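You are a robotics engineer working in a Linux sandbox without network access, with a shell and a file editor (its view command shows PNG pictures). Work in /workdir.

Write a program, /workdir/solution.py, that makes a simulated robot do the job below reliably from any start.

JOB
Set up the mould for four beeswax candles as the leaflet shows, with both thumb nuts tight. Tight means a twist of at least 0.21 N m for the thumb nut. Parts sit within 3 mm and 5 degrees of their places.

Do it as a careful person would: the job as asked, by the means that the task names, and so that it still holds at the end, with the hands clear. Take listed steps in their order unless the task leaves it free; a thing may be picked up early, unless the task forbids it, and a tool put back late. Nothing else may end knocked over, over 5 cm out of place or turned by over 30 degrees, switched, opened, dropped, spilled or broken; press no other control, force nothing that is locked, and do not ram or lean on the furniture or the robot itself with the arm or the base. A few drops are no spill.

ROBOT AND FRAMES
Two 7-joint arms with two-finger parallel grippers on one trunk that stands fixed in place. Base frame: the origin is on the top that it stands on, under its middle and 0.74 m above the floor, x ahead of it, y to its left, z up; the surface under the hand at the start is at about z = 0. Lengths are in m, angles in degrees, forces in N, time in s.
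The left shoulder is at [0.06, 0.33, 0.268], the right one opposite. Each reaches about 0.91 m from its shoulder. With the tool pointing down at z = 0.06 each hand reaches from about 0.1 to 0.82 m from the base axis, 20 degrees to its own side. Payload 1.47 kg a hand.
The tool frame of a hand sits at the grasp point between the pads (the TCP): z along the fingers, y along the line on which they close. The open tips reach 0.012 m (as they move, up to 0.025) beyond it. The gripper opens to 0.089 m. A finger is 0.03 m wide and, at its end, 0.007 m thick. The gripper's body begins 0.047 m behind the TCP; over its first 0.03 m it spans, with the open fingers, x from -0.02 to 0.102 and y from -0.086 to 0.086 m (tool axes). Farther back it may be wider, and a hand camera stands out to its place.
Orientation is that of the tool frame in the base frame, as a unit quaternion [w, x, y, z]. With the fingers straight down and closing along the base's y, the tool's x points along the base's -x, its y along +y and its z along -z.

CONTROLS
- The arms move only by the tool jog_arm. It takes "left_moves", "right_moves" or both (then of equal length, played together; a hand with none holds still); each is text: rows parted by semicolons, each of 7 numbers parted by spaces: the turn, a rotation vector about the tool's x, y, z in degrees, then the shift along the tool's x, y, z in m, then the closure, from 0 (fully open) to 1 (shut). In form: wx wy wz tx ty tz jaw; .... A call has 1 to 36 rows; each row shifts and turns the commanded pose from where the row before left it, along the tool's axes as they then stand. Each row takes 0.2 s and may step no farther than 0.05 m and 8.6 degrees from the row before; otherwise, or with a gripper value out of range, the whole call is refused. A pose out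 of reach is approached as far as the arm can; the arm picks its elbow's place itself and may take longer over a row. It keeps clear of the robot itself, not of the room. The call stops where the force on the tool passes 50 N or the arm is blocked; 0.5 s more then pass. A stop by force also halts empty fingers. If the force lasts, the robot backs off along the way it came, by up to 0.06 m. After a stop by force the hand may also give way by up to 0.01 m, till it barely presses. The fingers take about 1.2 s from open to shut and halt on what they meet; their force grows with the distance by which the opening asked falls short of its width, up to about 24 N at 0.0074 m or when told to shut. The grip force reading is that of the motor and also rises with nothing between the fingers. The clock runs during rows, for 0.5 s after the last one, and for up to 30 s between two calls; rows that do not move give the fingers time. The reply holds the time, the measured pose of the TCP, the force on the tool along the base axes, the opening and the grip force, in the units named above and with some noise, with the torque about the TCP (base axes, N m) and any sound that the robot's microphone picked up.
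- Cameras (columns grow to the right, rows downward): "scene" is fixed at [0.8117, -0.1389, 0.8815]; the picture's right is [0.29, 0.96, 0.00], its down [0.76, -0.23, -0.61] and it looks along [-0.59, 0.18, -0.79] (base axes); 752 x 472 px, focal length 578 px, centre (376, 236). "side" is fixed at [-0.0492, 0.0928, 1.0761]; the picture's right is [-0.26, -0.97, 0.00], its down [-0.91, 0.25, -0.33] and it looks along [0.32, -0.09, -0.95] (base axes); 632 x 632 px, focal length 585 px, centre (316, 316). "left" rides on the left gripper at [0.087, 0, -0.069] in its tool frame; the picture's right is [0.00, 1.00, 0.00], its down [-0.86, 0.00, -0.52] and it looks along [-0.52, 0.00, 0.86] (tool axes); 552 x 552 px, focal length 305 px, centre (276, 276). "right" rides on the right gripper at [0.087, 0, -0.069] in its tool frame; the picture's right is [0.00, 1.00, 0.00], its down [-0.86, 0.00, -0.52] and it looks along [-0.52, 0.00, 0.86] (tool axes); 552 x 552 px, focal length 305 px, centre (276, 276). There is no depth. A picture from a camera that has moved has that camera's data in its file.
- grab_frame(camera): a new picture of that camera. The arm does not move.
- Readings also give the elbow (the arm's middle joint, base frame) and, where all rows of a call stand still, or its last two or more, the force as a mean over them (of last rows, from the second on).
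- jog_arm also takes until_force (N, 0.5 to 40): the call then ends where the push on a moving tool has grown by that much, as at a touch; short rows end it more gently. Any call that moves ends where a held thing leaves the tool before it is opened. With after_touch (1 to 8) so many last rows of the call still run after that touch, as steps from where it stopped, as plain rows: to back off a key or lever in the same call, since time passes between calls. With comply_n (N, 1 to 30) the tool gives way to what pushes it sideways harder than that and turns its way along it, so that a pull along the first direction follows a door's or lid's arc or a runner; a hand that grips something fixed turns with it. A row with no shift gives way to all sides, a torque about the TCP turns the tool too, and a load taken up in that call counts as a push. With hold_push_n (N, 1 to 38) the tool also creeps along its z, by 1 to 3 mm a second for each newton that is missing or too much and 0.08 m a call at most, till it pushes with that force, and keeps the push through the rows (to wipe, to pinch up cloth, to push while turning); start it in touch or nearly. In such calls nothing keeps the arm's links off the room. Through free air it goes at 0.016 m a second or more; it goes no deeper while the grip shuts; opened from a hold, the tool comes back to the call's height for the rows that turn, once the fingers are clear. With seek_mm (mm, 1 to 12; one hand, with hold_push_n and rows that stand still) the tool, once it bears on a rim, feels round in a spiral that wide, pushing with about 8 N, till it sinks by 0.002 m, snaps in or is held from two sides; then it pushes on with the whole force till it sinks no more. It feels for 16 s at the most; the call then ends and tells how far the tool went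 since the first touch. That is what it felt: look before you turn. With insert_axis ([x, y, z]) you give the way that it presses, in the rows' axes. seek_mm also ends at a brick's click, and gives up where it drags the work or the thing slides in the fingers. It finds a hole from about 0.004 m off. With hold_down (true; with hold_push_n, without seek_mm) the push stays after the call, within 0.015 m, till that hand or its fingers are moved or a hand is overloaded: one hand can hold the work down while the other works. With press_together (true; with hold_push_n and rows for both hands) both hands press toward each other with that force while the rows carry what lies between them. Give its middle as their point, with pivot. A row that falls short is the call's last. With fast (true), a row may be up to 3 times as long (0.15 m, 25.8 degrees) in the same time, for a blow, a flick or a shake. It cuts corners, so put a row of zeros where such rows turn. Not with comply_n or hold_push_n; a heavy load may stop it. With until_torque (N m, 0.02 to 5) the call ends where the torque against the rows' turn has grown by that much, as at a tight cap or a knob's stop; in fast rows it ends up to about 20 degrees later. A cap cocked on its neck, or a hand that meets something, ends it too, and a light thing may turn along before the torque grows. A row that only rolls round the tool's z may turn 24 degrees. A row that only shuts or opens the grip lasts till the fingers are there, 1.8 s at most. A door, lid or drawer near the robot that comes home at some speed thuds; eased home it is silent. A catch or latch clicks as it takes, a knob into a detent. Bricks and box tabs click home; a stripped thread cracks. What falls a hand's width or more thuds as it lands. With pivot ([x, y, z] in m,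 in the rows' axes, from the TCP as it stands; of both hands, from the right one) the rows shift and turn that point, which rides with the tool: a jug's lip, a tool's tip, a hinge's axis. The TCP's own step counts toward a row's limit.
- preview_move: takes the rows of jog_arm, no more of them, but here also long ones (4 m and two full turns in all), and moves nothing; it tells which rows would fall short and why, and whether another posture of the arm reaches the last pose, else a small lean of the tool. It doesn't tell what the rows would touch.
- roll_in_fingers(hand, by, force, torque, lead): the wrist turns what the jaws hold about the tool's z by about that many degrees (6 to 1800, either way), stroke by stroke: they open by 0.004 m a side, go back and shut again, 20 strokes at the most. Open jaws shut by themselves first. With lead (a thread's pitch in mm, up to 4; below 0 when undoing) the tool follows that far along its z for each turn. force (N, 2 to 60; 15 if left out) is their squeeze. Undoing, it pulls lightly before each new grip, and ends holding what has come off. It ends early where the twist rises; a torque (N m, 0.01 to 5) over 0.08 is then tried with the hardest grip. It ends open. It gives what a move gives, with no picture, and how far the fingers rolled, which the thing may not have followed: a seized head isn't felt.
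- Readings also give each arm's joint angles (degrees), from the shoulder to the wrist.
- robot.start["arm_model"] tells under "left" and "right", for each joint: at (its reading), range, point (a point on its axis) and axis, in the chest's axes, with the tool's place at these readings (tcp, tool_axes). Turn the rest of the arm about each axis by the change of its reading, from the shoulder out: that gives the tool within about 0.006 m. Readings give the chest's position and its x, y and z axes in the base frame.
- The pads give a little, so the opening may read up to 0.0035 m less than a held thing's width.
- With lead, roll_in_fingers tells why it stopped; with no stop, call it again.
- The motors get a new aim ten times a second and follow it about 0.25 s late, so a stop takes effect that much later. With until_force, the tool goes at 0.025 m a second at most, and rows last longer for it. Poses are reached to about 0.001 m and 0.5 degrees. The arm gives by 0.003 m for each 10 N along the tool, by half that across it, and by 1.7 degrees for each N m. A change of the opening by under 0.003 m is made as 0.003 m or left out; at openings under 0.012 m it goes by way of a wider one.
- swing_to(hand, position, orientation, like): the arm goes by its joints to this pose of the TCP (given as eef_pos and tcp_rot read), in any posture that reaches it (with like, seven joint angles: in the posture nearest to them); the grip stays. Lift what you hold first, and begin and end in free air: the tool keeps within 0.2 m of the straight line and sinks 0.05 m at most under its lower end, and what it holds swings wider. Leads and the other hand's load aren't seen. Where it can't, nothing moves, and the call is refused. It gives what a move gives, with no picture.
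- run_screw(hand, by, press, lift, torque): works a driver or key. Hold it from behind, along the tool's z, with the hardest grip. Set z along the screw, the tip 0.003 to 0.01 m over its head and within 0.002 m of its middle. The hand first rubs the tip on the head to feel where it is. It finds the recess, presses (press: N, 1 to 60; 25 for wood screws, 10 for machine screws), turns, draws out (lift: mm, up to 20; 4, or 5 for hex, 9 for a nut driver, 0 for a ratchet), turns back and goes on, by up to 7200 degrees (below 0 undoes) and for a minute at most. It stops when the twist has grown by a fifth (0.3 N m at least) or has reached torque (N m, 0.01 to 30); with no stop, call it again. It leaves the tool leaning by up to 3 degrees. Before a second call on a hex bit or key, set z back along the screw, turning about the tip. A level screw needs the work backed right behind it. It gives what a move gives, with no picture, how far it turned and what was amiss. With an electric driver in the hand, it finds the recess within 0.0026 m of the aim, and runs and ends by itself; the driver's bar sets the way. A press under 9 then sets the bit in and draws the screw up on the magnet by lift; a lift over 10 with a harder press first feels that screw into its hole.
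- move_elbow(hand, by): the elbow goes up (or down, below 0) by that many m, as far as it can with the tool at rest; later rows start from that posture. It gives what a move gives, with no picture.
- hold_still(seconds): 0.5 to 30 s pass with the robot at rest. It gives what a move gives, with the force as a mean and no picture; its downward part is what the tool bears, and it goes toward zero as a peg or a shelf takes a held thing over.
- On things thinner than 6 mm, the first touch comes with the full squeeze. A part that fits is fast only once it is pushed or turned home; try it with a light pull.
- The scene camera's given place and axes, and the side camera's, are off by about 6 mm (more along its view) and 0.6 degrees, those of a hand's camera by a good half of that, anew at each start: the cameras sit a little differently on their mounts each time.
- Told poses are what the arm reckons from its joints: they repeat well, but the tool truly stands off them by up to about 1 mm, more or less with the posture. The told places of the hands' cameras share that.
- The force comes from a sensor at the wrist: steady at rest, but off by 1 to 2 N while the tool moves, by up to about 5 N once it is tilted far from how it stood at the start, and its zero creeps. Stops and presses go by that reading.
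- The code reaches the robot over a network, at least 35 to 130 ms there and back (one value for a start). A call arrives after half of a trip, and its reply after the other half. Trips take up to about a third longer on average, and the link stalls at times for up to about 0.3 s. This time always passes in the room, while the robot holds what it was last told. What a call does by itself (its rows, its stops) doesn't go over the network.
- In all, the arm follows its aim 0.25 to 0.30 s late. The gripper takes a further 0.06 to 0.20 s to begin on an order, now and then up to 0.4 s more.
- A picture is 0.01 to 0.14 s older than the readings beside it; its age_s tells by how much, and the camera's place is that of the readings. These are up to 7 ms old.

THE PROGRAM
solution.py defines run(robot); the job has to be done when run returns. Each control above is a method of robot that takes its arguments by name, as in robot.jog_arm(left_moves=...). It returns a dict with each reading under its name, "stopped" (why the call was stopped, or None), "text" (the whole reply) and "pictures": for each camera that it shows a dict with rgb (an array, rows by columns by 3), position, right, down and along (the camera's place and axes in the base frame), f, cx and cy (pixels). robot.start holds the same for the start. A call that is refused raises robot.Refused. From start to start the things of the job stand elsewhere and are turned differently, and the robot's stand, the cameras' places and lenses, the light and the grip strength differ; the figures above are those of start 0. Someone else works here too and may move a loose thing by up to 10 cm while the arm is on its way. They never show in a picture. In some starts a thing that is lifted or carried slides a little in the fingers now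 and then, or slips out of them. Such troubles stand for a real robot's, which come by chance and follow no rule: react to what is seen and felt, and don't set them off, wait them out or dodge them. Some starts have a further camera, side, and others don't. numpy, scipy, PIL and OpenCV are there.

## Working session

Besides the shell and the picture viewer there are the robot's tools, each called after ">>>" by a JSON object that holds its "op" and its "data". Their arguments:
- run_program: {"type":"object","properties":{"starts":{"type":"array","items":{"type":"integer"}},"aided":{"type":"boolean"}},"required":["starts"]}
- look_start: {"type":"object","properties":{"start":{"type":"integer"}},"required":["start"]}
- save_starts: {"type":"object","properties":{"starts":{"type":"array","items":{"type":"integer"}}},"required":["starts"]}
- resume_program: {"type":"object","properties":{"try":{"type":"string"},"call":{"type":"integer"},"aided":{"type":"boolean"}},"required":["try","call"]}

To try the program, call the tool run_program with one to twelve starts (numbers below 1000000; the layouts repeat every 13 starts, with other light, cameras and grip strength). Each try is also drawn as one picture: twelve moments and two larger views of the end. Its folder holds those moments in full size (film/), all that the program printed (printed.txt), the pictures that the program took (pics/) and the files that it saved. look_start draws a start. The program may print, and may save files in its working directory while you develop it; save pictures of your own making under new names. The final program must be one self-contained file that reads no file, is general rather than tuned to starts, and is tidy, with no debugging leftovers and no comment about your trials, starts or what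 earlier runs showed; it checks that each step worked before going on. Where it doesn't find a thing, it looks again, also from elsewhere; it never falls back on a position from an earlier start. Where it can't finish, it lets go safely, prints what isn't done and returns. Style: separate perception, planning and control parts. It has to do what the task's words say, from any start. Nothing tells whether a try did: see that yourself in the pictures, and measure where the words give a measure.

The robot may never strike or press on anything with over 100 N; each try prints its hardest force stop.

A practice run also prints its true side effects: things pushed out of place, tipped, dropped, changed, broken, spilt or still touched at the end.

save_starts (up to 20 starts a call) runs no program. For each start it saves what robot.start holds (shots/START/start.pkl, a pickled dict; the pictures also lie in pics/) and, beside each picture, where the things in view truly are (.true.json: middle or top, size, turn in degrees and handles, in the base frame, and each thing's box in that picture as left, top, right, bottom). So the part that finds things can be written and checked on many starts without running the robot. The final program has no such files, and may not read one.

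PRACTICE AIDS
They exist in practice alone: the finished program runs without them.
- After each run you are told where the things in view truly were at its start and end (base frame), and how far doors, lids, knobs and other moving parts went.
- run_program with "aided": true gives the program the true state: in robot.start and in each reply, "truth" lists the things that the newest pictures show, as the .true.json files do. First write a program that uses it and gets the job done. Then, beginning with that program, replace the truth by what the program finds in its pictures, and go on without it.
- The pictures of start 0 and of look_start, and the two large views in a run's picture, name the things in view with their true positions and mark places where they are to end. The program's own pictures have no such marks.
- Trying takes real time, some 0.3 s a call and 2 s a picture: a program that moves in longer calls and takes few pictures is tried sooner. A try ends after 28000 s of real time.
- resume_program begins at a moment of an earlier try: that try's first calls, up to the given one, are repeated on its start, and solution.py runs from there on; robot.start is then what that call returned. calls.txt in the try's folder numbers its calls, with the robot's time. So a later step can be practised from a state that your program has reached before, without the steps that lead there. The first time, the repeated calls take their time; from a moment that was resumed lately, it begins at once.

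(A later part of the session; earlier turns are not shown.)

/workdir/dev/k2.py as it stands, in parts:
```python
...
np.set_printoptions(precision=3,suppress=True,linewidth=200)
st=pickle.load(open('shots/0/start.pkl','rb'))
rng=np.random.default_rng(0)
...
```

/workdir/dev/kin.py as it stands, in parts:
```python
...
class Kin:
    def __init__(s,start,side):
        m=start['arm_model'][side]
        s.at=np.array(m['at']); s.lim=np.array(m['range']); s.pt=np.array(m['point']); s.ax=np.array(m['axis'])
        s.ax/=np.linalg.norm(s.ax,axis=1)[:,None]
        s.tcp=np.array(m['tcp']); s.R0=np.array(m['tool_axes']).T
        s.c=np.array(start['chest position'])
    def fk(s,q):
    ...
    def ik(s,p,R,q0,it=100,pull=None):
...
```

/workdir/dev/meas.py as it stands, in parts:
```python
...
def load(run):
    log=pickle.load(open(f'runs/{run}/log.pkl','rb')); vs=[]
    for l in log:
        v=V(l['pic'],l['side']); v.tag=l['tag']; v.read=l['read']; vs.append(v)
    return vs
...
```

View /workdir/v/a.png

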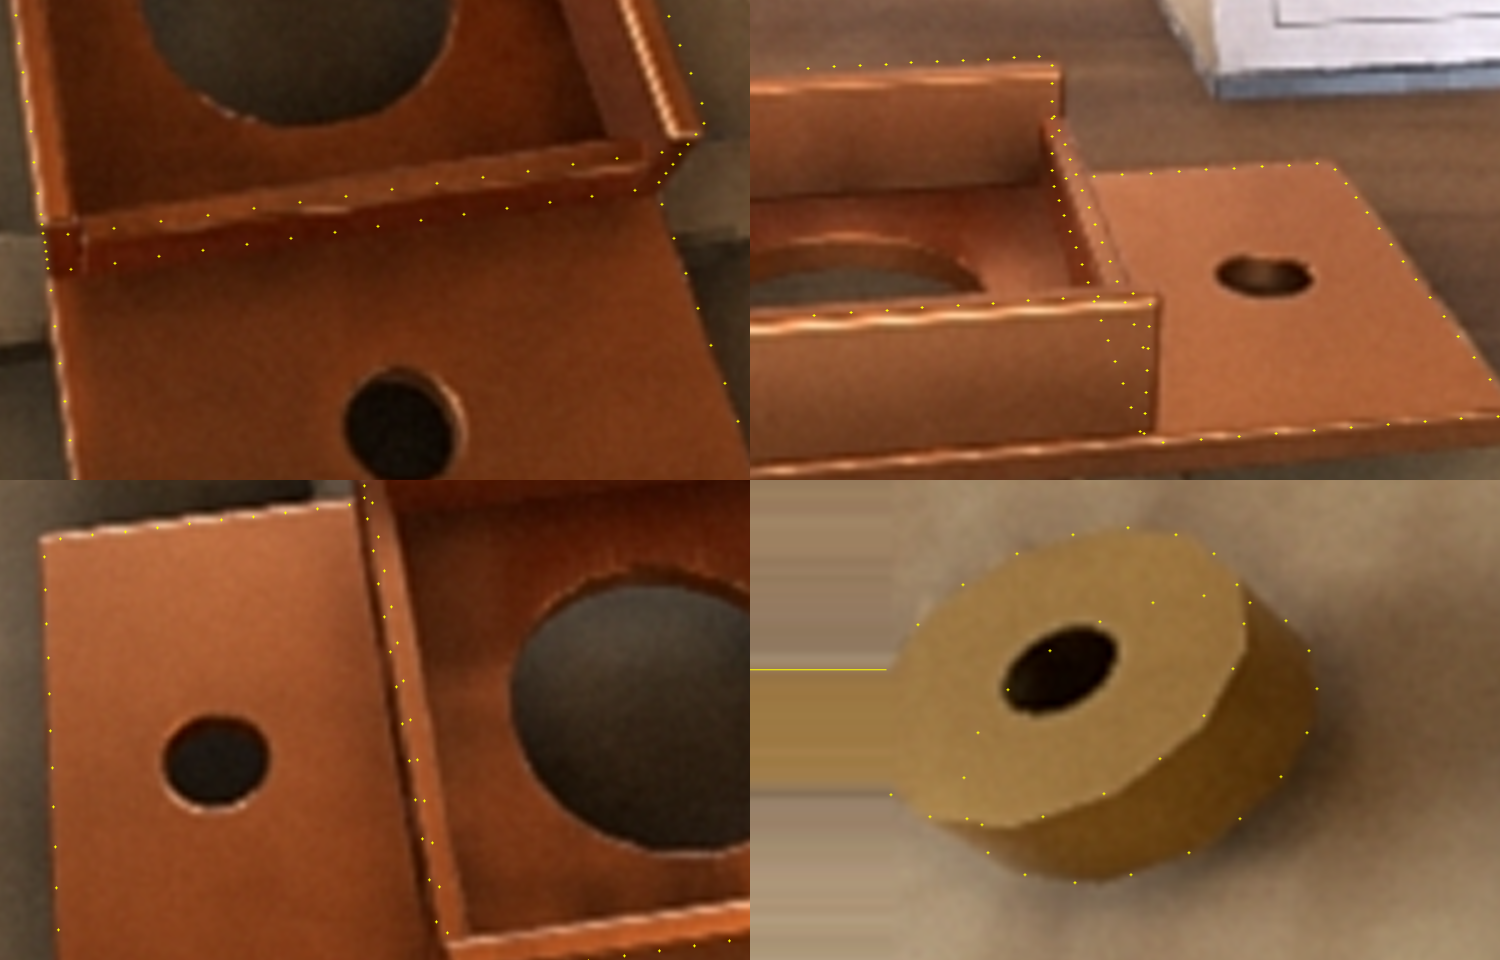

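```bash
cd /workdir; cat > dev/base2.py <<'EOF'
import numpy as np, pickle
from scipy.spatial.transform import Rotation as Rot
np.set_printoptions(precision=4,suppress=True,linewidth=200)
def quat_to_R(q): return Rot.from_quat([q[1], q[2], q[3], q[0]]).as_matrix()
def R_to_quat(R):
    x,y,z,w = Rot.from_matrix(R).as_quat(); return [float(w),float(x),float(y),float(z)]
DOWN = np.diag([-1.0, 1.0, -1.0])
def Rz(d): return Rot.from_euler('z', d, degrees=True).as_matrix()
def Ry(d): return Rot.from_euler('y', d, degrees=True).as_matrix()
def Rx(d): return Rot.from_euler('x', d, degrees=True).as_matrix()
def Y(d): return Rz(d)@DOWN
LOG=[]
def tip(w): return 0.012+np.sqrt(0.055**2-(w/2-0.009)**2)-0.042
def jaw_for(w): return float(np.clip(1-w/0.089,0,1))
class Arm:
    state={}
    def __init__(s, robot, side):
        s.robot=robot; s.side=side; s.jaw=0.0; Arm.state=robot.start
    def g(s,k): return np.array(Arm.state[s.side+'_'+k],float)
    p=property(lambda s:s.g('eef_pos')); R=property(lambda s:quat_to_R(s.g('tcp_rot')))
    F=property(lambda s:s.g('contact_force')); w=property(lambda s:float(s.g('grip_width'))); q=property(lambda s:s.g('joint angles'))
    def rows(s,tp,tR,step,turn):
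        p,R=s.p,s.R; rv=Rot.from_matrix(R.T@tR).as_rotvec()
        if abs(rv[2])>1.0:
            j=s.q[6]+np.degrees(rv[2])*(1 if s.side=='right' else -1)
            if abs(j)>180: rv=rv*(1-2*np.pi/np.linalg.norm(rv))
        n=max(1,int(np.ceil(max(np.linalg.norm(tp-p)/step, np.degrees(np.linalg.norm(rv))/turn))))
        d=(tp-p)/n; dR=Rot.from_rotvec(rv/n).as_matrix(); rows=[]
        for i in range(n):
            rows.append(list(np.degrees(rv/n))+list(R.T@d)+[s.jaw]); R=R@dR
        return rows
    def go(s,p=None,R=None,jaw=None,step=0.04,turn=8.0,still=0,fine=0,**kw):
        if jaw is not None: s.jaw=jaw
        p=s.p if p is None else np.array(p,float); R=s.R if R is None else R
        rows=s.rows(p,R,step,turn)+[[0]*6+[s.jaw]]*still
        for i in range(0,len(rows),36):
            r=s.jog(rows[i:i+36],**kw)
            if r['stopped']: return r
        for k in range(fine):
            e=np.linalg.norm(p-s.p); a=np.degrees(Rot.from_matrix(s.R.T@R).magnitude())
            print('   fine',k,(p-s.p)*1000,round(a,2))
            if e<0.0002 and a<0.15: break
            r=s.jog(s.rows(p,R,step,turn)+[[0]*6+[s.jaw]])
        return r
    def jog(s,rows,**kw):
        txt='; '.join(' '.join('%.6f'%v for v in r) for r in rows)
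        return s.call('jog_arm',**{s.side+'_moves':txt},**kw)
    def call(s,name,**kw):
        r=getattr(s.robot,name)(**kw); Arm.state=r; return r
    def grip(s,jaw):
        s.jaw=jaw; return s.jog([[0]*6+[jaw]])
    def still(s,t=0.5): return s.call('hold_still',seconds=t)
    def show(s,tag=''):
        r=Arm.state; h=s.side
        tilt=np.degrees(s.R[:2,2])
        extra={k:v for k,v in r.items() if not k.startswith(('left_','right_','chest','left j','right j')) and k not in('t','text','pictures','stopped','arm_model','truth')}
        print(f"{tag} t{r['t']} {h[0]} p{s.p*1000} tilt{tilt.round(1)} F{s.F} T{s.g('ft_torque')} w{s.w*1000:.1f} g{s.g('grip_force')} J{s.q.round().astype(int)}",r['stopped'] or '',extra or '')
    def snap(s,tag):
        r=s.robot.grab_frame(camera=s.side); p=r['pictures'][s.side]
        LOG.append(dict(tag=tag,side=s.side,pic=p,read={k:v for k,v in Arm.state.items() if k!='pictures'}))
def run(robot):
    try: main(robot)
    finally: pickle.dump(LOG,open('log.pkl','wb'))
EOF
cat > dev/t4.py <<'EOF'
def main(robot):
    L=Arm(robot,'left'); R=Arm(robot,'right')
    R.go([0.3,-0.25,0.22],Y(-90)); R.go([0.207,-0.289,0.2],Y(-94)); R.show()
    R.go([0.207,-0.289,0.105],Y(-94),fine=3); R.show('tube')
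    R.go([0.207,-0.289,0.2],Y(-94)); R.show()
    R.go([0.22,0.0,0.2],Y(-94)); R.show()
    R.go([0.36,-0.05,0.2],Y(0)); R.show()
    R.go([0.36,-0.05,0.06],Y(0),fine=3); R.show()
    for j in (0,0.3,0.55,0.7,0.85,1):
        R.grip(j); R.still(); R.show('jaw %g'%j); R.snap('jaw')
        R.go([0.36,-0.05,0.032],Y(0))
        R.go([0.36,-0.05,0.005],Y(0),step=0.001,until_force=3); R.show('   touch'); R.still(); R.show('   still')
        R.go([0.36,-0.05,0.06],Y(0),fine=2)
    R.go([0.36,-0.05,0.25],Y(0),jaw=0); R.go([0.36,-0.3,0.3],Y(0))
    L.go([0.3,0.3,0.2],Y(180)); L.show()
    for p in ([0.22,0.266],[0.205,0.365]):
        L.go([*p,0.2],Y(180)); L.show()
        L.go([*p,0.1],Y(180)); L.show()
        L.go([*p,0.045],Y(180),fine=2); L.show('nut')
        L.go([*p,0.2],Y(180)); L.show()
        L.go([0.22,0.13,0.2],Y(180)); L.show()
EOF
cat dev/base2.py dev/t4.py > solution.py
cat > dev/last.sh <<'EOF'
#!/bin/bash
d=$(ls -d /workdir/runs/* | tail -1); echo $d; cut -c1-${1:-230} $d/printed.txt
EOF
chmod +x dev/last.sh
```

```text
(no output)
```

>>> {"op": "run_program", "data": {"starts": [0]}}

```text
start 0: the program ran to its end; ended at 109 s after 84 calls; force stops 0; side effects: none; picture: runs/005_start0/film.png
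truly, at the start (base frame, m): mould foot middle [0.219, 0.024, 0.063], turned -92.0 degrees; mould tube middle [0.214, -0.189, 0.048], turned -94.0 degrees; wick pin middle [0.365, -0.177, 0.065], turned -94.0 degrees; mould tube middle [0.207, -0.289, 0.048], turned -94.0 degrees; wick pin middle [0.362, -0.226, 0.065], turned -94.0 degrees; mould tube middle [0.294, -0.195, 0.048], turned -94.0 degrees; wick pin middle [0.357, -0.276, 0.065], turned -94.0 degrees; mould tube middle [0.287, -0.295, 0.048], turned -94.0 degrees; wick pin middle [0.354, -0.326, 0.065], turned -94.0 degrees; pouring pan middle [0.343, 0.335, 0.025], turned -82.0 degrees; wick bar middle [0.272, 0.324, 0.021], turned -82.0 degrees; thumb nut middle [0.205, 0.365, 0.015], turned -82.0 degrees; thumb nut middle [0.22, 0.266, 0.015], turned -82.0 degrees; mould pan board middle [0.284, 0.326, 0.008], turned -82.0 degrees; mould leaflet middle [0.579, 0.02, 0.133], turned -83.0 degrees; mould tube board middle [0.275, -0.244, 0.027], turned -94.0 degrees
truly, at the end (base frame, m): mould foot middle [0.219, 0.024, 0.063], turned -92.0 degrees; mould tube middle [0.214, -0.189, 0.048], turned -94.0 degrees; wick pin middle [0.365, -0.177, 0.065], turned -94.0 degrees; mould tube middle [0.207, -0.289, 0.048], turned -94.0 degrees; wick pin middle [0.362, -0.226, 0.065], turned -94.0 degrees; mould tube middle [0.294, -0.195, 0.048], turned -94.0 degrees; wick pin middle [0.357, -0.276, 0.065], turned -94.0 degrees; mould tube middle [0.287, -0.295, 0.048], turned -94.0 degrees; wick pin middle [0.354, -0.326, 0.065], turned -94.0 degrees; pouring pan middle [0.343, 0.335, 0.025], turned -82.0 degrees; wick bar middle [0.272, 0.324, 0.021], turned -82.0 degrees; thumb nut middle [0.205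, 0.365, 0.015], turned -82.0 degrees; thumb nut middle [0.208, 0.312, 0.015], turned -81.0 degrees; mould pan board middle [0.284, 0.326, 0.008], turned -82.0 degrees; mould tube board middle [0.275, -0.244, 0.027], turned -94.0 degrees; yellow t-shirt middle [0.287, -0.485, 0.033], its own corners (two of the hem, then the upper outer ends) [[0.29, -0.551, 0.002], [0.292, -0.495, 0.001], [0.385, -0.457, 0.001], [0.209, -0.543, 0.006]], the middle of its top edge [0.293, -0.403, 0.002], 20% lying open
F[-0.1  0.3 -0.3] T[-0.05 -0.02  0.01] w0.0 g19.3 J[ 144  -34 -102  138  -49   46 -101]  
   touch t77.0 r p[360.3 -49.6  24.5] tilt[-0.1  0. ] F[ 0.3  0.1 -0.2] T[-0.03  0.05  0.01] w0.0 g19.0 J[ 151  -37 -111  137  -55   43  -98] stopped in row 10 (right hand): the force on the tool changed by as much as was asked; the commanded pose now lies on the row's line, as far along as the tool got {'stopped in row 10 (right hand)': "the force on the tool changed by as much as was asked; the commanded pose now lies on the row's line, as far along as the tool got"}
   still t78.1 r p[360.3 -49.5  24.5] tilt[-0.1  0. ] F[-0.1  0.2  0. ] T[-0.03 -0.01  0.01] w0.0 g19.4 J[ 151  -37 -111  137  -55   43  -98]  
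   fine 0 [0.6 0.4 0.3] 0.2
   fine 1 [-0.9 -0.3  0. ] 0.16
 t90.0 l p[300.1 299.8 199.4] tilt[0.2 0.1] F[ 0.   0.2 -0.1] T[-0.03 -0.01  0.  ] w88.8 g0.0 J[ -5 -48  11 160   9  68  -1]  
 t91.2 l p[219.7 266.7 200.5] tilt[-0.  -0.1] F[0.4 0.3 0.4] T[-0.04  0.06 -0.01] w88.8 g0.1 J[  2 -71  15 167  14  84   5]  
 t93.7 l p[219.9 266.2 100.2] tilt[-0.5 -0.1] F[-0.7  0.1  0.1] T[-0.01 -0.1   0.  ] w88.8 g0.0 J[ 66 -89 -56 178 -56  90  64]  
   fine 0 [-0.5  0.8 -0.4] 0.51
   fine 1 [ 0.5 -0.5 -0.1] 0.34
nut t96.8 l p[220.7 266.2  44.6] tilt[-0.3 -0.1] F[ 0.1  0.2 -0.1] T[-0.03  0.01  0.  ] w88.8 g0.1 J[  67 -106  -86  181  -85  106   68]  
 t98.2 l p[219.2 266.2 200.2] tilt[ 0.2 -0.1] F[0.4 0.5 0.4] T[-0.08  0.03  0.01] w88.8 g0.0 J[ 86 -94 -38 163 -40 107  75]  
 t99.6 l p[220.2 130.1 199.3] tilt[-0.2  0.3] F[0.2 0.6 0.6] T[-0.1   0.01  0.  ] w88.8 g0.0 J[109 -64 -46 154 -40  84  91]  
 t101.4 l p[204.5 365.4 198.9] tilt[ 0.1 -0.3] F[-0.1  0.7  0.3] T[-0.08 -0.02  0.  ] w88.8 g0.2 J[  62 -107  -36  164  -40  119   51]  
 t102.6 l p[205.6 364.8 100.4] tilt[-0.2 -0. ] F[-0.3  0.3  0.4] T[-0.04 -0.05  0.  ] w88.8 g0.1 J[  32 -106  -58  180  -58  106   33]  
   fine 0 [ -1.5   0.6 -42. ] 0.11
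   fine 1 [ -3.   -0.4 -39.2] 0.0
nut t105.2 l p[207.8 365.4  79.9] tilt[-0.5  0.1] F[-0.5  0.3 -0.1] T[-0.04 -0.07  0.  ] w88.8 g0.1 J[  35 -116  -70  181  -70  116   36]  {'left hand out of reach, approached as far as the arm can': 'row 1 (row 1: joint 2, 4 at its end (1 is at the shoulder); short by 0.035 m and 0.0 degrees)'}
 t106.7 l p[206.  364.3 200.3] tilt[-0.2 -0. ] F[0.4 0.4 0.2] T[-0.05  0.05 -0.01] w88.8 g0.1 J[ 49 -97 -34 165 -36 110  40]  
 t108.5 l p[218.8 130.1 200.3] tilt[0.  0.3] F[ 0.2 -0.1  0.4] T[-0.01  0.02  0.  ] w88.8 g0.1 J[ 79 -48 -24 157 -19  70  70]
```

```bash
cd /workdir; dev/last.sh | head -75
```

```text
/workdir/runs/005_start0
 t4.4 r p[ 207.1 -288.7  199.2] tilt[0.3 0.2] F[-0.1  0.3  0.1] T[-0.04 -0.01  0.  ] w88.8 g0.0 J[ 24 -76  -6 169  -6  86 -63]  
   fine 0 [ 0.9  0.4 -0.6] 0.29
   fine 1 [-0.5  0.3 -0.4] 0.18
   fine 2 [-0.1  0.2  0.7] 0.5
tube t8.8 r p[ 207.4 -289.2  105. ] tilt[-0.2  0. ] F[ 0.2  0.1 -0.1] T[-0.02  0.02  0.  ] w88.8 g0.0 J[ 54 -94 -50 181 -50  94 -32]  
 t10.1 r p[ 206.5 -288.6  178.1] tilt[0. 0.] F[ 0.4 -0.2  0. ] T[0.02 0.06 0.  ] w88.8 g0.2 J[ 65 -92 -34 170 -35 100 -27]  {'right hand out of reach, approached as far as the arm can': "row 3 (row 3: the arm would meet the robot'
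 t12.3 r p[219.3   0.3 198.5] tilt[ 0.1 -0.4] F[-0.1  0.2  0.2] T[-0.03 -0.02  0.  ] w88.8 g0.0 J[108 -24 -40 139 -18  60  -7]  
 t15.3 r p[360.  -50.  200.6] tilt[-0.   0.1] F[0.1 0.3 0. ] T[-0.05  0.03 -0.01] w88.8 g0.0 J[ 123  -35  -71  130  -36   68 -109]  
   fine 0 [ 0.5 -0.1  0.4] 0.28
   fine 1 [0.7 0.3 0.4] 0.34
   fine 2 [-0.6 -0.7 -0.8] 0.49
 t19.8 r p[360.7 -50.3  59.9] tilt[-0.2 -0.3] F[ 0.   0.1 -0.1] T[-0.02  0.01  0.  ] w88.8 g0.1 J[ 145  -32 -103  137  -46   46 -103]  
jaw 0 t21.7 r p[360.7 -50.4  59.9] tilt[-0.2 -0.3] F[ 0.2 -0.1 -0.1] T[0.01 0.02 0.01] w88.8 g0.0 J[ 145  -32 -103  138  -46   46 -103]  
   touch t27.5 r p[359.6 -49.7  12.1] tilt[-0.   0.1] F[0.2 0.2 0. ] T[-0.03 -0.01  0.01] w88.8 g0.0 J[ 154  -36 -115  137  -56   40  -98] stopped in row 21 (right hand): the force on the tool changed by as much as was asked; the 
   still t28.6 r p[359.5 -49.7  12.1] tilt[-0.   0.1] F[0.  0.2 0.1] T[-0.04 -0.02  0.  ] w88.8 g0.1 J[ 154  -36 -115  137  -56   40  -98]  
   fine 0 [0.7 0.4 0.3] 0.32
   fine 1 [-0.1 -0.6 -0.3] 0.11
jaw 0.3 t33.9 r p[359.9 -50.5  60.2] tilt[ 0.  -0.1] F[ 0.3  0.  -0.1] T[-0.01  0.03  0.  ] w62.0 g0.0 J[ 144  -32 -102  138  -47   46 -103]  
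   touch t38.0 r p[360.6 -50.1  20.8] tilt[ 0.  -0.1] F[ 0.3 -0.1  0.3] T[0.   0.02 0.  ] w62.0 g0.0 J[ 152  -36 -113  137  -54   42  -98] stopped in row 13 (right hand): the force on the tool changed by as much as was asked; the 
   still t39.1 r p[360.5 -50.   20.8] tilt[ 0.1 -0.1] F[0.3 0.2 0.5] T[-0.02  0.02  0.  ] w62.0 g0.0 J[ 152  -36 -113  137  -54   42  -98]  
   fine 0 [-0.1 -0.2  0.1] 0.16
   fine 1 [-0.2 -0.3  0. ] 0.11
jaw 0.55 t44.7 r p[359.7 -50.5  59.9] tilt[-0.1  0.2] F[ 0.  -0.2 -0.2] T[0.03 0.   0.  ] w40.0 g0.1 J[ 144  -33 -102  138  -48   46 -103]  
   touch t48.2 r p[360.2 -49.9  24.2] tilt[-0.   0.2] F[ 0.2  0.3 -0.1] T[-0.05  0.02  0.01] w40.0 g0.1 J[ 151  -36 -111  137  -54   42  -99] stopped in row 10 (right hand): the force on the tool changed by as much as was asked; t
   still t49.2 r p[360.1 -49.9  24.2] tilt[-0.1  0.2] F[0.  0.4 0.1] T[-0.07 -0.01  0.01] w40.0 g0.0 J[ 151  -36 -111  137  -54   42  -99]  
   fine 0 [-0.2  0.   0.1] 0.51
   fine 1 [ 0.1 -0.1  0.3] 0.34
jaw 0.7 t54.4 r p[359.9 -49.8  60.6] tilt[0.1 0.1] F[ 0.  -0.1 -0.2] T[0.02 0.01 0.  ] w26.8 g0.0 J[ 144  -33 -102  138  -48   46 -102]  
   touch t57.6 r p[359.8 -50.9  25.1] tilt[0.1 0.1] F[0.  0.1 0.1] T[ 0.   -0.02  0.01] w26.8 g0.1 J[ 151  -36 -111  138  -54   42  -99] stopped in row 8 (right hand): the force on the tool changed by as much as was asked; the com
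   still t58.6 r p[359.8 -50.9  25.1] tilt[0.1 0.1] F[-0.1  0.2  0.2] T[-0.04 -0.01  0.01] w26.8 g0.0 J[ 151  -36 -111  138  -54   42  -99]  
   fine 0 [ 0.7 -0.7  0.4] 0.26
   fine 1 [-0.6 -0.7 -0.7] 0.32
jaw 0.85 t64.0 r p[360.3 -50.4  59.5] tilt[ 0.3 -0.1] F[ 0.3  0.3 -0.3] T[-0.03  0.04  0.  ] w12.7 g0.2 J[ 144  -33 -102  138  -49   46 -102]  
   touch t67.3 r p[360.2 -50.7  25.1] tilt[-0.1  0. ] F[0.2 0.2 0.4] T[-0.05  0.02  0.01] w12.7 g0.0 J[ 151  -36 -111  137  -54   43  -98] stopped in row 9 (right hand): the force on the tool changed by as much as was asked; the c
   still t68.4 r p[360.2 -50.7  25.1] tilt[-0.1  0. ] F[0.3 0.2 0.3] T[-0.04  0.02  0.01] w12.7 g0.1 J[ 151  -36 -111  137  -54   43  -98]  
   fine 0 [ 0.9 -0.1  0.2] 0.2
   fine 1 [-0.6 -1.1 -0.7] 0.47
jaw 1 t73.5 r p[359.6 -51.   59.6] tilt[ 0.5 -0.1] F[-0.1  0.3 -0.3] T[-0.05 -0.02  0.01] w0.0 g19.3 J[ 144  -34 -102  138  -49   46 -101]  
   touch t77.0 r p[360.3 -49.6  24.5] tilt[-0.1  0. ] F[ 0.3  0.1 -0.2] T[-0.03  0.05  0.01] w0.0 g19.0 J[ 151  -37 -111  137  -55   43  -98] stopped in row 10 (right hand): the force on the tool changed by as much as was asked; t
   still t78.1 r p[360.3 -49.5  24.5] tilt[-0.1  0. ] F[-0.1  0.2  0. ] T[-0.03 -0.01  0.01] w0.0 g19.4 J[ 151  -37 -111  137  -55   43  -98]  
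   fine 0 [0.6 0.4 0.3] 0.2
   fine 1 [-0.9 -0.3  0. ] 0.16
 t90.0 l p[300.1 299.8 199.4] tilt[0.2 0.1] F[ 0.   0.2 -0.1] T[-0.03 -0.01  0.  ] w88.8 g0.0 J[ -5 -48  11 160   9  68  -1]  
 t91.2 l p[219.7 266.7 200.5] tilt[-0.  -0.1] F[0.4 0.3 0.4] T[-0.04  0.06 -0.01] w88.8 g0.1 J[  2 -71  15 167  14  84   5]  
 t93.7 l p[219.9 266.2 100.2] tilt[-0.5 -0.1] F[-0.7  0.1  0.1] T[-0.01 -0.1   0.  ] w88.8 g0.0 J[ 66 -89 -56 178 -56  90  64]  
   fine 0 [-0.5  0.8 -0.4] 0.51
   fine 1 [ 0.5 -0.5 -0.1] 0.34
nut t96.8 l p[220.7 266.2  44.6] tilt[-0.3 -0.1] F[ 0.1  0.2 -0.1] T[-0.03  0.01  0.  ] w88.8 g0.1 J[  67 -106  -86  181  -85  106   68]  
 t98.2 l p[219.2 266.2 200.2] tilt[ 0.2 -0.1] F[0.4 0.5 0.4] T[-0.08  0.03  0.01] w88.8 g0.0 J[ 86 -94 -38 163 -40 107  75]  
 t99.6 l p[220.2 130.1 199.3] tilt[-0.2  0.3] F[0.2 0.6 0.6] T[-0.1   0.01  0.  ] w88.8 g0.0 J[109 -64 -46 154 -40  84  91]  
 t101.4 l p[204.5 365.4 198.9] tilt[ 0.1 -0.3] F[-0.1  0.7  0.3] T[-0.08 -0.02  0.  ] w88.8 g0.2 J[  62 -107  -36  164  -40  119   51]  
 t102.6 l p[205.6 364.8 100.4] tilt[-0.2 -0. ] F[-0.3  0.3  0.4] T[-0.04 -0.05  0.  ] w88.8 g0.1 J[  32 -106  -58  180  -58  106   33]  
   fine 0 [ -1.5   0.6 -42. ] 0.11
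   fine 1 [ -3.   -0.4 -39.2] 0.0
nut t105.2 l p[207.8 365.4  79.9] tilt[-0.5  0.1] F[-0.5  0.3 -0.1] T[-0.04 -0.07  0.  ] w88.8 g0.1 J[  35 -116  -70  181  -70  116   36]  {'left hand out of reach, approached as far as the arm can': 'row 1 (row 1: joint 2, 4 at i
 t106.7 l p[206.  364.3 200.3] tilt[-0.2 -0. ] F[0.4 0.4 0.2] T[-0.05  0.05 -0.01] w88.8 g0.1 J[ 49 -97 -34 165 -36 110  40]  
 t108.5 l p[218.8 130.1 200.3] tilt[0.  0.3] F[ 0.2 -0.1  0.4] T[-0.01  0.02  0.  ] w88.8 g0.1 J[ 79 -48 -24 157 -19  70  70]  
```

```bash
cd /workdir; cat > dev/t5.py <<'EOF'
def main(robot):
    L=Arm(robot,'left'); R=Arm(robot,'right')
    L.go([0.36,0.36,0.3])
    R.go([0.22,0.0,0.2],Y(-90),still=2); R.show()
    def rep(tag,rows,n,**kw):
        out=[]
        for i in range(n):
            p0,R0=R.p,R.R
            R.jog(rows,**kw)
            out.append(' '.join('%5.1f'%v for v in (R0.T@(R.p-p0))*1000)+'|'+' '.join('%4.1f'%v for v in np.degrees(Rot.from_matrix(R0.T@R.R).as_rotvec())))
        print(tag); 
        for i in range(0,n,4): print('   ',' || '.join(out[i:i+4]))
    z=[0]*7
    rep('zero',[z],4)
    rep('x+0.05',[[0,0,0,0.00005,0,0,0],z],8)
    rep('x+0.3',[[0,0,0,0.0003,0,0,0],z],8)
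    rep('x-0.3',[[0,0,0,-0.0003,0,0,0],z],8)
    rep('y+1',[[0,0,0,0,0.001,0,0],z],8)
    rep('z+1',[[0,0,0,0,0,0.001,0],z],8)
    rep('z+1 until',[[0,0,0,0,0,0.001,0],z],8,until_force=3)
    rep('z-5',[[0,0,0,0,0,-0.005,0],z],8)
    rep('z+5x2 until',[[0,0,0,0,0,0.001,0]]*5,8,until_force=3)
    rep('roll .2',[[0,0,0.2,0,0,0,0],z],4)
    R.go([0.36,-0.3,0.3],Y(0))
    K=Kin(robot.start,'left')
    for p,like in (([0.205,0.365,0.2],[-98,-25,59,170,-136,-32,99]),):
        q,e=K.ik(np.array(p),Y(180),like,pull=np.array(like)); print(q,e)
        L.call('swing_to',hand='left',position=p,orientation=R_to_quat(Y(180)),like=[float(v) for v in q]); L.show('swing')
        L.go([*p[:2],0.1],Y(180)); L.show()
        L.go([*p[:2],0.045],Y(180)); L.show('nut')
        L.go([0.22,0.266,0.045],Y(180)); L.show('nut')
        L.go([0.22,0.266,0.2],Y(180)); L.show()
        L.go([0.22,0.13,0.2],Y(180)); L.show()
        q,e=K.ik(np.array([0.22,0.13,0.25]),Y(180),[50,-30,0,150,0,60,50],pull=np.array([50,-30,0,150,0,60,50])); print(q,e)
        L.call('swing_to',hand='left',position=[0.22,0.13,0.25],orientation=R_to_quat(Y(180)),like=[float(v) for v in q]); L.show('swing')
EOF
cat dev/base2.py dev/kin.py dev/t5.py > solution.py
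```

```text
(no output)
```

>>> {"op": "run_program", "data": {"starts": [0]}}

```text
start 0: the program crashed; ended at 85 s after 76 calls; force stops 0; side effects: none; picture: runs/006_start0/film.png
truly, at the start (base frame, m): mould foot middle [0.219, 0.024, 0.063], turned -92.0 degrees; mould tube middle [0.214, -0.189, 0.048], turned -94.0 degrees; wick pin middle [0.365, -0.177, 0.065], turned -94.0 degrees; mould tube middle [0.207, -0.289, 0.048], turned -94.0 degrees; wick pin middle [0.362, -0.226, 0.065], turned -94.0 degrees; mould tube middle [0.294, -0.195, 0.048], turned -94.0 degrees; wick pin middle [0.357, -0.276, 0.065], turned -94.0 degrees; mould tube middle [0.287, -0.295, 0.048], turned -94.0 degrees; wick pin middle [0.354, -0.326, 0.065], turned -94.0 degrees; pouring pan middle [0.343, 0.335, 0.025], turned -82.0 degrees; wick bar middle [0.272, 0.324, 0.021], turned -82.0 degrees; thumb nut middle [0.205, 0.365, 0.015], turned -82.0 degrees; thumb nut middle [0.22, 0.266, 0.015], turned -82.0 degrees; mould pan board middle [0.284, 0.326, 0.008], turned -82.0 degrees; mould leaflet middle [0.579, 0.02, 0.133], turned -83.0 degrees; mould tube board middle [0.275, -0.244, 0.027], turned -94.0 degrees
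truly, at the end (base frame, m): mould foot middle [0.219, 0.024, 0.063], turned -92.0 degrees; mould tube middle [0.214, -0.189, 0.048], turned -94.0 degrees; wick pin middle [0.365, -0.177, 0.065], turned -94.0 degrees; mould tube middle [0.207, -0.289, 0.048], turned -94.0 degrees; wick pin middle [0.362, -0.226, 0.065], turned -94.0 degrees; mould tube middle [0.294, -0.195, 0.048], turned -94.0 degrees; wick pin middle [0.357, -0.276, 0.065], turned -94.0 degrees; mould tube middle [0.287, -0.295, 0.048], turned -94.0 degrees; wick pin middle [0.354, -0.326, 0.065], turned -94.0 degrees; pouring pan middle [0.343, 0.335, 0.025], turned -82.0 degrees; wick bar middle [0.272, 0.324, 0.021], turned -82.0 degrees; thumb nut middle [0.205, 0.365, 0.015], turned -82.0 degrees; thumb nut middle [0.22, 0.266, 0.015], turned -82.0 degrees; mould pan board middle [0.284, 0.326, 0.008], turned -82.0 degrees; mould tube board middle [0.275, -0.244, 0.027], turned -94.0 degrees; yellow t-shirt middle [0.287, -0.485, 0.033], its own corners (two of the hem, then the upper outer ends) [[0.29, -0.551, 0.002], [0.292, -0.495, 0.001], [0.385, -0.457, 0.001], [0.209, -0.543, 0.006]], the middle of its top edge [0.293, -0.403, 0.002], 20% lying open
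1.0   0.2| 0.0  0.0  0.0 ||   0.7   1.0  -0.1| 0.0  0.0  0.0 ||   0.0  -0.1  -0.0| 0.0  0.0  0.0 ||  -0.5   1.0   0.1| 0.0  0.0  0.0
z+1
      0.2   0.4   1.3| 0.0  0.0  0.0 ||   0.2  -0.1   1.0| 0.0  0.0  0.0 ||  -0.1   0.1   1.1| 0.0  0.0  0.0 ||  -0.2  -0.2   1.0| 0.0  0.0  0.0
      0.3   0.2   1.1| 0.0  0.0  0.0 ||  -0.1  -0.4   1.0| 0.0  0.0  0.0 ||   0.1   0.4   1.1| 0.0  0.0  0.0 ||   0.0   0.0  -0.1| 0.0  0.0  0.0
z+1 until
     -0.1  -0.1   1.0| 0.0  0.0  0.0 ||  -0.1  -0.1   1.2| 0.0  0.0  0.0 ||  -0.0   0.2   0.9| 0.0  0.0  0.0 ||   0.2  -0.2   1.1| 0.0  0.0  0.0
     -0.4   1.0   1.0| 0.0  0.0  0.0 ||  -0.0  -0.0   1.1| 0.0  0.0  0.0 ||  -0.2   0.1   1.1| 0.0  0.0  0.0 ||   0.1  -0.3   1.1| 0.0  0.0  0.0
z-5
      0.2   0.0  -5.0| 0.0  0.0  0.0 ||  -0.2  -0.1  -5.1| 0.0  0.0  0.0 ||   0.7   0.0  -5.1| 0.0  0.0  0.0 ||  -0.5  -0.1  -4.3| 0.0  0.0  0.0
     -0.1  -0.3  -5.5| 0.0  0.0  0.0 ||   0.4   0.3  -5.1| 0.0  0.0  0.0 ||  -0.1  -0.1  -4.9| 0.0  0.0  0.0 ||  -0.2  -0.2  -5.0| 0.0  0.0  0.0
z+5x2 until
      0.4   0.1   4.6| 0.0  0.0  0.0 ||   0.1  -0.0   5.1| 0.0  0.0  0.0 ||  -0.1  -0.0   5.0| 0.0  0.0  0.0 ||  -0.0   0.1   5.6| 0.0 -0.2 -0.0
      0.0  -0.1   4.7| 0.0  0.2  0.0 ||  -0.0   0.1   4.9| 0.0  0.0  0.0 ||  -0.0   0.3   5.0| 0.0  0.0  0.0 ||   0.2  -0.2   5.4| 0.0 -0.2 -0.0
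roll .2
      0.1   0.1  -0.2| 0.0  0.2  0.0 ||   0.0   0.0   0.0|-0.0 -0.0  0.5 ||   0.0   0.0   0.0| 0.0  0.0  0.0 ||  -0.0  -0.1  -0.0| 0.0  0.0  0.0
[ -86.1857  -52.3973   37.3264  154.8185 -149.9368  -73.4885  109.4244] 8.525084779498936e-09
Traceback (most recent call last):
  File "solution.py", line 62, in run
    try: main(robot)
         ~~~~^^^^^^^
  File "solution.py", line 120, in main
    L.call('swing_to',hand='left',position=p,orientation=R_to_quat(Y(180)),like=[float(v) for v in q]); L.show('swing')
    ~~~~~~^^^^^^^^^^^^^^^^^^^^^^^^^^^^^^^^^^^^^^^^^^^^^^^^^^^^^^^^^^^^^^^^^^^^^^^^^^^^^^^^^^^^^^^^^^^^
  File "solution.py", line 49, in call
    r=getattr(s.robot,name)(**kw); Arm.state=r; return r
Refused: it found no way there; nothing moved
```

```bash
cd /workdir; dev/last.sh | head -22
```

```text
/workdir/runs/006_start0
 t5.0 r p[219.6  -0.2 199.7] tilt[0.1 0.1] F[ 0.  -0.2 -0.3] T[ 0.03 -0.01  0.  ] w88.8 g0.1 J[ 49 -19  14 140   5  58 -30]  
zero
      0.0   0.1  -0.3| 0.0  0.0  0.0 ||  -0.0  -0.0   0.1| 0.0  0.0  0.0 ||   0.0   0.0   0.0| 0.0  0.0  0.0 ||   0.0   0.0   0.0| 0.0  0.0  0.0
x+0.05
      0.0   0.0   0.0| 0.0  0.0  0.0 ||   0.0   0.0   0.0| 0.0  0.0  0.0 ||   0.0   0.0   0.0| 0.0  0.0  0.0 ||   0.0   0.0   0.0| 0.0  0.0  0.0
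      0.0   0.0   0.0| 0.0  0.0  0.0 ||   1.1   0.3   0.1| 0.0  0.0  0.0 ||  -0.1   0.0  -0.0| 0.0  0.0  0.0 ||   0.0   0.0   0.0| 0.0  0.0  0.0
x+0.3
      0.0   0.0   0.0| 0.0  0.0  0.0 ||   0.0   0.0   0.0| 0.0  0.0  0.0 ||   0.9   0.2   0.1| 0.0  0.0  0.0 ||   0.0   0.0   0.0| 0.0  0.0  0.0
      0.0   0.0   0.0| 0.0  0.0  0.0 ||   1.4  -0.7   0.0| 0.0  0.0  0.0 ||  -0.1   0.1  -0.0| 0.0  0.0  0.0 ||   0.0   0.0   0.0| 0.0  0.0  0.0
x-0.3
      0.0   0.0   0.0| 0.0  0.0  0.0 ||   0.0   0.0   0.0| 0.0  0.0  0.0 ||  -1.2  -0.3   0.1| 0.0  0.0  0.0 ||   0.1  -0.0   0.0| 0.0  0.0  0.0
      0.0   0.0   0.0| 0.0  0.0  0.0 ||  -0.1   1.0   0.0| 0.0  0.0  0.0 ||  -1.0  -0.4   0.1| 0.0  0.0  0.0 ||   0.0   0.0   0.0| 0.0  0.0  0.0
y+1
     -0.5   1.2  -0.1| 0.0  0.0  0.0 ||  -0.2   0.9   0.2| 0.0  0.0  0.0 ||   0.6   1.2  -0.9| 0.0  0.0  0.0 ||  -0.3   1.0   0.1| 0.0  0.0  0.0
     -0.2   1.0   0.2| 0.0  0.0  0.0 ||   0.7   1.0  -0.1| 0.0  0.0  0.0 ||   0.0  -0.1  -0.0| 0.0  0.0  0.0 ||  -0.5   1.0   0.1| 0.0  0.0  0.0
z+1
      0.2   0.4   1.3| 0.0  0.0  0.0 ||   0.2  -0.1   1.0| 0.0  0.0  0.0 ||  -0.1   0.1   1.1| 0.0  0.0  0.0 ||  -0.2  -0.2   1.0| 0.0  0.0  0.0
      0.3   0.2   1.1| 0.0  0.0  0.0 ||  -0.1  -0.4   1.0| 0.0  0.0  0.0 ||   0.1   0.4   1.1| 0.0  0.0  0.0 ||   0.0   0.0  -0.1| 0.0  0.0  0.0
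z+1 until
     -0.1  -0.1   1.0| 0.0  0.0  0.0 ||  -0.1  -0.1   1.2| 0.0  0.0  0.0 ||  -0.0   0.2   0.9| 0.0  0.0  0.0 ||   0.2  -0.2   1.1| 0.0  0.0  0.0
     -0.4   1.0   1.0| 0.0  0.0  0.0 ||  -0.0  -0.0   1.1| 0.0  0.0  0.0 ||  -0.2   0.1   1.1| 0.0  0.0  0.0 ||   0.1  -0.3   1.1| 0.0  0.0  0.0
```

```bash
cd /workdir; python3 - <<'EOF'
s=open('dev/base2.py').read()
a=s.index('class Arm:'); b=s.index('    def jog(s,rows')
new='''class Arm:
    state={}
    def __init__(s, robot, side):
        s.robot=robot; s.side=side; Arm.state=robot.start; s.sync(); s.jaw=0.0 if s.w>0.085 else (1.0 if s.g('grip_force')>5 else jaw_for(s.w))
        s.K=Kin(robot.start,side) if 'arm_model' in robot.start else pickle.loads(KIN)[side]
    def g(s,k): return np.array(Arm.state[s.side+'_'+k],float)
    p=property(lambda s:s.g('eef_pos')); R=property(lambda s:quat_to_R(s.g('tcp_rot')))
    F=property(lambda s:s.g('contact_force')); w=property(lambda s:float(s.g('grip_width'))); q=property(lambda s:s.g('joint angles'))
    def sync(s): s.ap,s.aR=s.p,s.R
    def rows(s,tp,tR,step,turn):
        p,R=s.ap,s.aR; rv=Rot.from_matrix(R.T@tR).as_rotvec()
        if abs(rv[2])>1.0:
            j=s.q[6]+np.degrees(rv[2])*(1 if s.side=='right' else -1)
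            if abs(j)>180: rv=rv*(1-2*np.pi/np.linalg.norm(rv))
        n=max(1,int(np.ceil(max(np.linalg.norm(tp-p)/step, np.degrees(np.linalg.norm(rv))/turn)-1e-6)))
        d=(tp-p)/n; dR=Rot.from_rotvec(rv/n).as_matrix(); rows=[]
        for i in range(n):
            rows.append(list(np.degrees(rv/n))+list(R.T@d)+[s.jaw]); R=R@dR
        return rows
    def go(s,p=None,R=None,jaw=None,step=0.04,turn=8.0,still=0,dz=0,**kw):
        if jaw is not None: s.jaw=jaw
        p=(s.ap if p is None else np.array(p,float))+[0,0,dz]; R=s.aR if R is None else R
        rows=s.rows(p,R,step,turn)+[[0]*6+[s.jaw]]*still
        for i in range(0,len(rows),36):
            r=s.jog(rows[i:i+36],**kw)
            if r['stopped']:
                if 'as was asked' in r['stopped']:
                    d=(p-s.ap)/np.linalg.norm(p-s.ap); s.ap=s.ap+d*((s.p-s.ap)@d)
                else: s.sync()
                return r
        s.ap,s.aR=p,R
        if 'hold_push_n' in kw or 'out of reach' in r['text']: s.sync()
        return r
    def swing(s,p,R,like=None):
        like=s.q if like is None else np.array(like,float)
        q,e=s.K.ik(np.array(p,float),R,like,pull=like)
        try: s.call('swing_to',hand=s.side,position=[float(v) for v in p],orientation=R_to_quat(R),like=[float(v) for v in q])
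        except s.robot.Refused as x: print('REFUSED',x,q,e); return False
        s.ap,s.aR=np.array(p,float),R; return True
'''
s=s[:a]+new+s[b:]
s=s.replace("r['stopped'] or '',extra or '')","(r['stopped'] or '')[:70],{k:str(v)[:300] for k,v in extra.items() if not k.startswith('stopped in')} or '')")
open('dev/base3.py','w').write(s)
import sys,pickle; sys.path.insert(0,'dev')
st=pickle.load(open('shots/0/start.pkl','rb'))
open('dev/model.py','w').write('START0=%r\n'%{'arm_model':st['arm_model'],'chest position':st['chest position']})
s=open('dev/base3.py').read().replace("s.K=Kin(robot.start,side) if 'arm_model' in robot.start else pickle.loads(KIN)[side]","s.K=Kin(START0,side)")
open('dev/base3.py','w').write(s)
EOF
cat > dev/mk.sh <<'EOF'
#!/bin/bash
cd /workdir; cat dev/model.py dev/kin.py dev/base3.py $1 > solution.py
EOF
chmod +x dev/mk.sh
cat > dev/t6.py <<'EOF'
FOOT=np.array([0.2186,0.0237]); FY=-91.85
def fp(s,z): return np.r_[FOOT+s*np.array([np.cos(np.radians(FY)),np.sin(np.radians(FY))]),z]
def main(robot):
    L=Arm(robot,'left'); R=Arm(robot,'right')
    R.swing([0.25,-0.55,0.35],Y(-90),[-50,-30,0,130,0,70,-100]); R.show('park')
    L.swing([0.22,0.0,0.25],Y(90),[60,-20,0,140,0,60,-30]); L.show('swing')
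    for d in ([0.0003,0,0],[0.0003,0,0],[0,0.0003,0],[0,0,-0.003],[0,0,-0.003],[0,0,-0.03]):
        L.swing(L.ap+d,Y(90)); L.still(); print((L.p-L.ap)*1000, np.degrees(Rot.from_matrix(L.aR.T@L.R).as_rotvec()),Arm.state['t'])
    for d in ([0,0,-0.003],[0,0,-0.003],[0,0,-0.003],[0,0,-0.003],[0,0,0.03]):
        L.go(L.ap+d,Y(90),still=2); print('row',(L.p-L.ap)*1000, np.degrees(Rot.from_matrix(L.aR.T@L.R).as_rotvec()))
    for k,(T,s) in enumerate(zip([[0.2067,-0.2891],[0.2143,-0.1896],[0.2865,-0.2951],[0.294,-0.1956]],(0.072,0.024,-0.024,-0.072))):
        yaw=FY+180
        L.swing([*T,0.2],Y(yaw),[75,10,0,110,0,60,-15]); L.show('over')
        L.go([*T,0.13],jaw=jaw_for(0.06),still=2); L.snap('tube_pre')
        L.go([*T,0.088],step=0.02); L.grip(1); L.show('grip')
        L.go(dz=0.135,still=2); L.show('lift'); L.snap('tube_held')
        L.go(fp(s,0.223)); L.go(fp(s,0.115),still=2); L.show('above'); L.snap('tube_above')
        L.go(fp(s,0.09),step=0.002,until_force=5); L.show('touch'); L.still(); L.show()
        for i in range(4):
            L.go(dz=-0.002,still=2); L.show('  push')
            if L.F[2]>20: break
        L.snap('tube_in')
        L.go(L.p); L.grip(jaw_for(0.06)); L.go(dz=0.1,still=2); L.snap('tube_done')
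EOF
dev/mk.sh dev/t6.py
```

```text
(no output)
```

>>> {"op": "run_program", "data": {"starts": [0]}}

```text
start 0: the program ran to its end; ended at 126 s after 103 calls; force stops 0; side effects: none; picture: runs/007_start0/film.png
truly, at the start (base frame, m): mould foot middle [0.219, 0.024, 0.063], turned -92.0 degrees; mould tube middle [0.214, -0.189, 0.048], turned -94.0 degrees; wick pin middle [0.365, -0.177, 0.065], turned -94.0 degrees; mould tube middle [0.207, -0.289, 0.048], turned -94.0 degrees; wick pin middle [0.362, -0.226, 0.065], turned -94.0 degrees; mould tube middle [0.294, -0.195, 0.048], turned -94.0 degrees; wick pin middle [0.357, -0.276, 0.065], turned -94.0 degrees; mould tube middle [0.287, -0.295, 0.048], turned -94.0 degrees; wick pin middle [0.354, -0.326, 0.065], turned -94.0 degrees; pouring pan middle [0.343, 0.335, 0.025], turned -82.0 degrees; wick bar middle [0.272, 0.324, 0.021], turned -82.0 degrees; thumb nut middle [0.205, 0.365, 0.015], turned -82.0 degrees; thumb nut middle [0.22, 0.266, 0.015], turned -82.0 degrees; mould pan board middle [0.284, 0.326, 0.008], turned -82.0 degrees; mould leaflet middle [0.579, 0.02, 0.133], turned -83.0 degrees; mould tube board middle [0.275, -0.244, 0.027], turned -94.0 degrees
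truly, at the end (base frame, m): mould foot middle [0.219, 0.024, 0.063], turned -92.0 degrees; mould tube middle [0.218, -0.001, 0.056], turned -95.0 degrees; wick pin middle [0.365, -0.177, 0.065], turned -94.0 degrees; mould tube middle [0.207, -0.289, 0.048], turned -94.0 degrees; wick pin middle [0.362, -0.226, 0.065], turned -94.0 degrees; mould tube middle [0.222, 0.095, 0.056], turned -95.0 degrees; wick pin middle [0.357, -0.276, 0.065], turned -94.0 degrees; mould tube middle [0.22, 0.047, 0.056], turned -96.0 degrees; wick pin middle [0.354, -0.326, 0.065], turned -94.0 degrees; pouring pan middle [0.343, 0.335, 0.025], turned -82.0 degrees; wick bar middle [0.272, 0.324, 0.021], turned -82.0 degrees; thumb nut middle [0.205, 0.365, 0.015], turned -82.0 degrees; thumb nut middle [0.22, 0.266, 0.015], turned -82.0 degrees; mould pan board middle [0.284, 0.326, 0.008], turned -82.0 degrees; yellow t-shirt middle [0.287, -0.485, 0.033], its own corners (two of the hem, then the upper outer ends) [[0.29, -0.551, 0.002], [0.292, -0.495, 0.001], [0.385, -0.457, 0.001], [0.209, -0.543, 0.006]], the middle of its top edge [0.293, -0.403, 0.002], 20% lying open; mould leaflet middle [0.579, 0.02, 0.133], turned -83.0 degrees
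2  0.6 -0.7] T[-0.09 -0.03  0.  ] w40.0 g23.2 J[ 68  43   3  56  -2  81 -21]  
above t85.2 l p[218.6  46.8 114.8] tilt[ 0.2 -0. ] F[-0.2  0.1 -0.6] T[-0.01 -0.04  0.  ] w40.0 g23.1 J[ 62 -18  -2 156  -1  42 -30]  
touch t88.4 l p[218.9  46.6  96.5] tilt[ 0.2 -0. ] F[0.1 0.6 0.6] T[-0.06  0.01 -0.01] w40.0 g23.2 J[ 62 -15  -2 157  -1  38 -31] stopped in row 13 (left hand): the force on the tool changed by as muc 
 t89.5 l p[218.9  46.6  96.5] tilt[0. 0.] F[-0.1  0.3  0.4] T[ 0.   -0.01 -0.01] w40.0 g23.0 J[ 62 -15  -2 157  -1  38 -31]  
  push t90.7 l p[219.1  46.4  96.5] tilt[0. 0.] F[-0.8  2.5  5.3] T[-0.01  0.04 -0.02] w40.0 g23.3 J[ 62 -15  -2 156  -1  38 -31]  
  push t91.9 l p[219.4  46.2  96.5] tilt[0. 0.] F[-2.   4.5 10.3] T[ 0.03  0.03 -0.01] w40.0 g23.2 J[ 62 -14  -2 156  -1  38 -31]  
  push t93.1 l p[219.5  45.7  95.3] tilt[ 0.1 -0.1] F[-0.9  4.7 11.9] T[0.03 0.04 0.03] w40.0 g23.7 J[ 62 -14  -2 156  -1  38 -30]  
  push t94.3 l p[219.7  46.2  92.9] tilt[ 0.1 -0.1] F[-1.3  3.9 10.9] T[ 0.04 -0.01  0.02] w40.0 g23.3 J[ 62 -14  -2 157  -1  37 -30]  
over t101.1 l p[ 294.1 -195.8  199.6] tilt[-0.2  0.1] F[0.  0.2 0. ] T[-0.03  0.    0.  ] w60.1 g0.0 J[ 69  22  -3  93   2  65 -27]  
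grip t105.7 l p[ 293.9 -195.9   88.3] tilt[ 0.2 -0. ] F[-0.2 -0.1 -0.1] T[-0.02 -0.05  0.  ] w40.0 g23.3 J[ 68  29  -2 101   1  49 -26]  
lift t107.5 l p[ 293.7 -195.5  222.9] tilt[ 0.2 -0. ] F[ 0.2  0.1 -0.6] T[-0.02  0.03  0.  ] w40.0 g23.9 J[ 69  20  -3  91   1  68 -26]  
above t112.2 l p[221.2  95.4 115.7] tilt[ 0.2 -0. ] F[ 0.1  0.2 -0.6] T[-0.03  0.    0.  ] w40.0 g23.2 J[ 63 -27  -8 163  -5  44 -32]  
touch t115.4 l p[221.7  94.7  96.2] tilt[ 0.1 -0.1] F[-0.4  0.5  0. ] T[-0.08 -0.06  0.  ] w40.0 g23.2 J[ 63 -24  -8 164  -5  40 -32] stopped in row 13 (left hand): the force on the tool changed by as muc 
 t116.5 l p[220.9  94.7  96.1] tilt[ 0.1 -0.1] F[-0.3  0.2  0. ] T[-0.05 -0.08  0.  ] w40.0 g23.4 J[ 63 -24  -8 164  -5  40 -32]  
  push t117.7 l p[221.2  94.3  96. ] tilt[ 0.1 -0.1] F[-1.2  1.7  4.8] T[-0.02 -0.04  0.  ] w40.0 g23.8 J[ 63 -24  -8 164  -5  40 -32]  
  push t119.0 l p[221.8  94.   95.9] tilt[ 0.1 -0.1] F[-3.3  1.6  9.5] T[0.03 0.01 0.01] w40.0 g23.2 J[ 63 -24  -8 164  -5  39 -32]  
  push t120.2 l p[221.7  94.   95.1] tilt[ 0.1 -0.2] F[-2.6  2.2 11.6] T[0.03 0.06 0.03] w40.0 g24.1 J[ 63 -24  -8 164  -5  39 -32]  
  push t121.4 l p[221.6  93.7  93.2] tilt[ 0.1 -0.2] F[-2.4  2.4 11.9] T[-0.02  0.07  0.04] w40.0 g24.0 J[ 63 -23  -8 164  -5  39 -32]
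```

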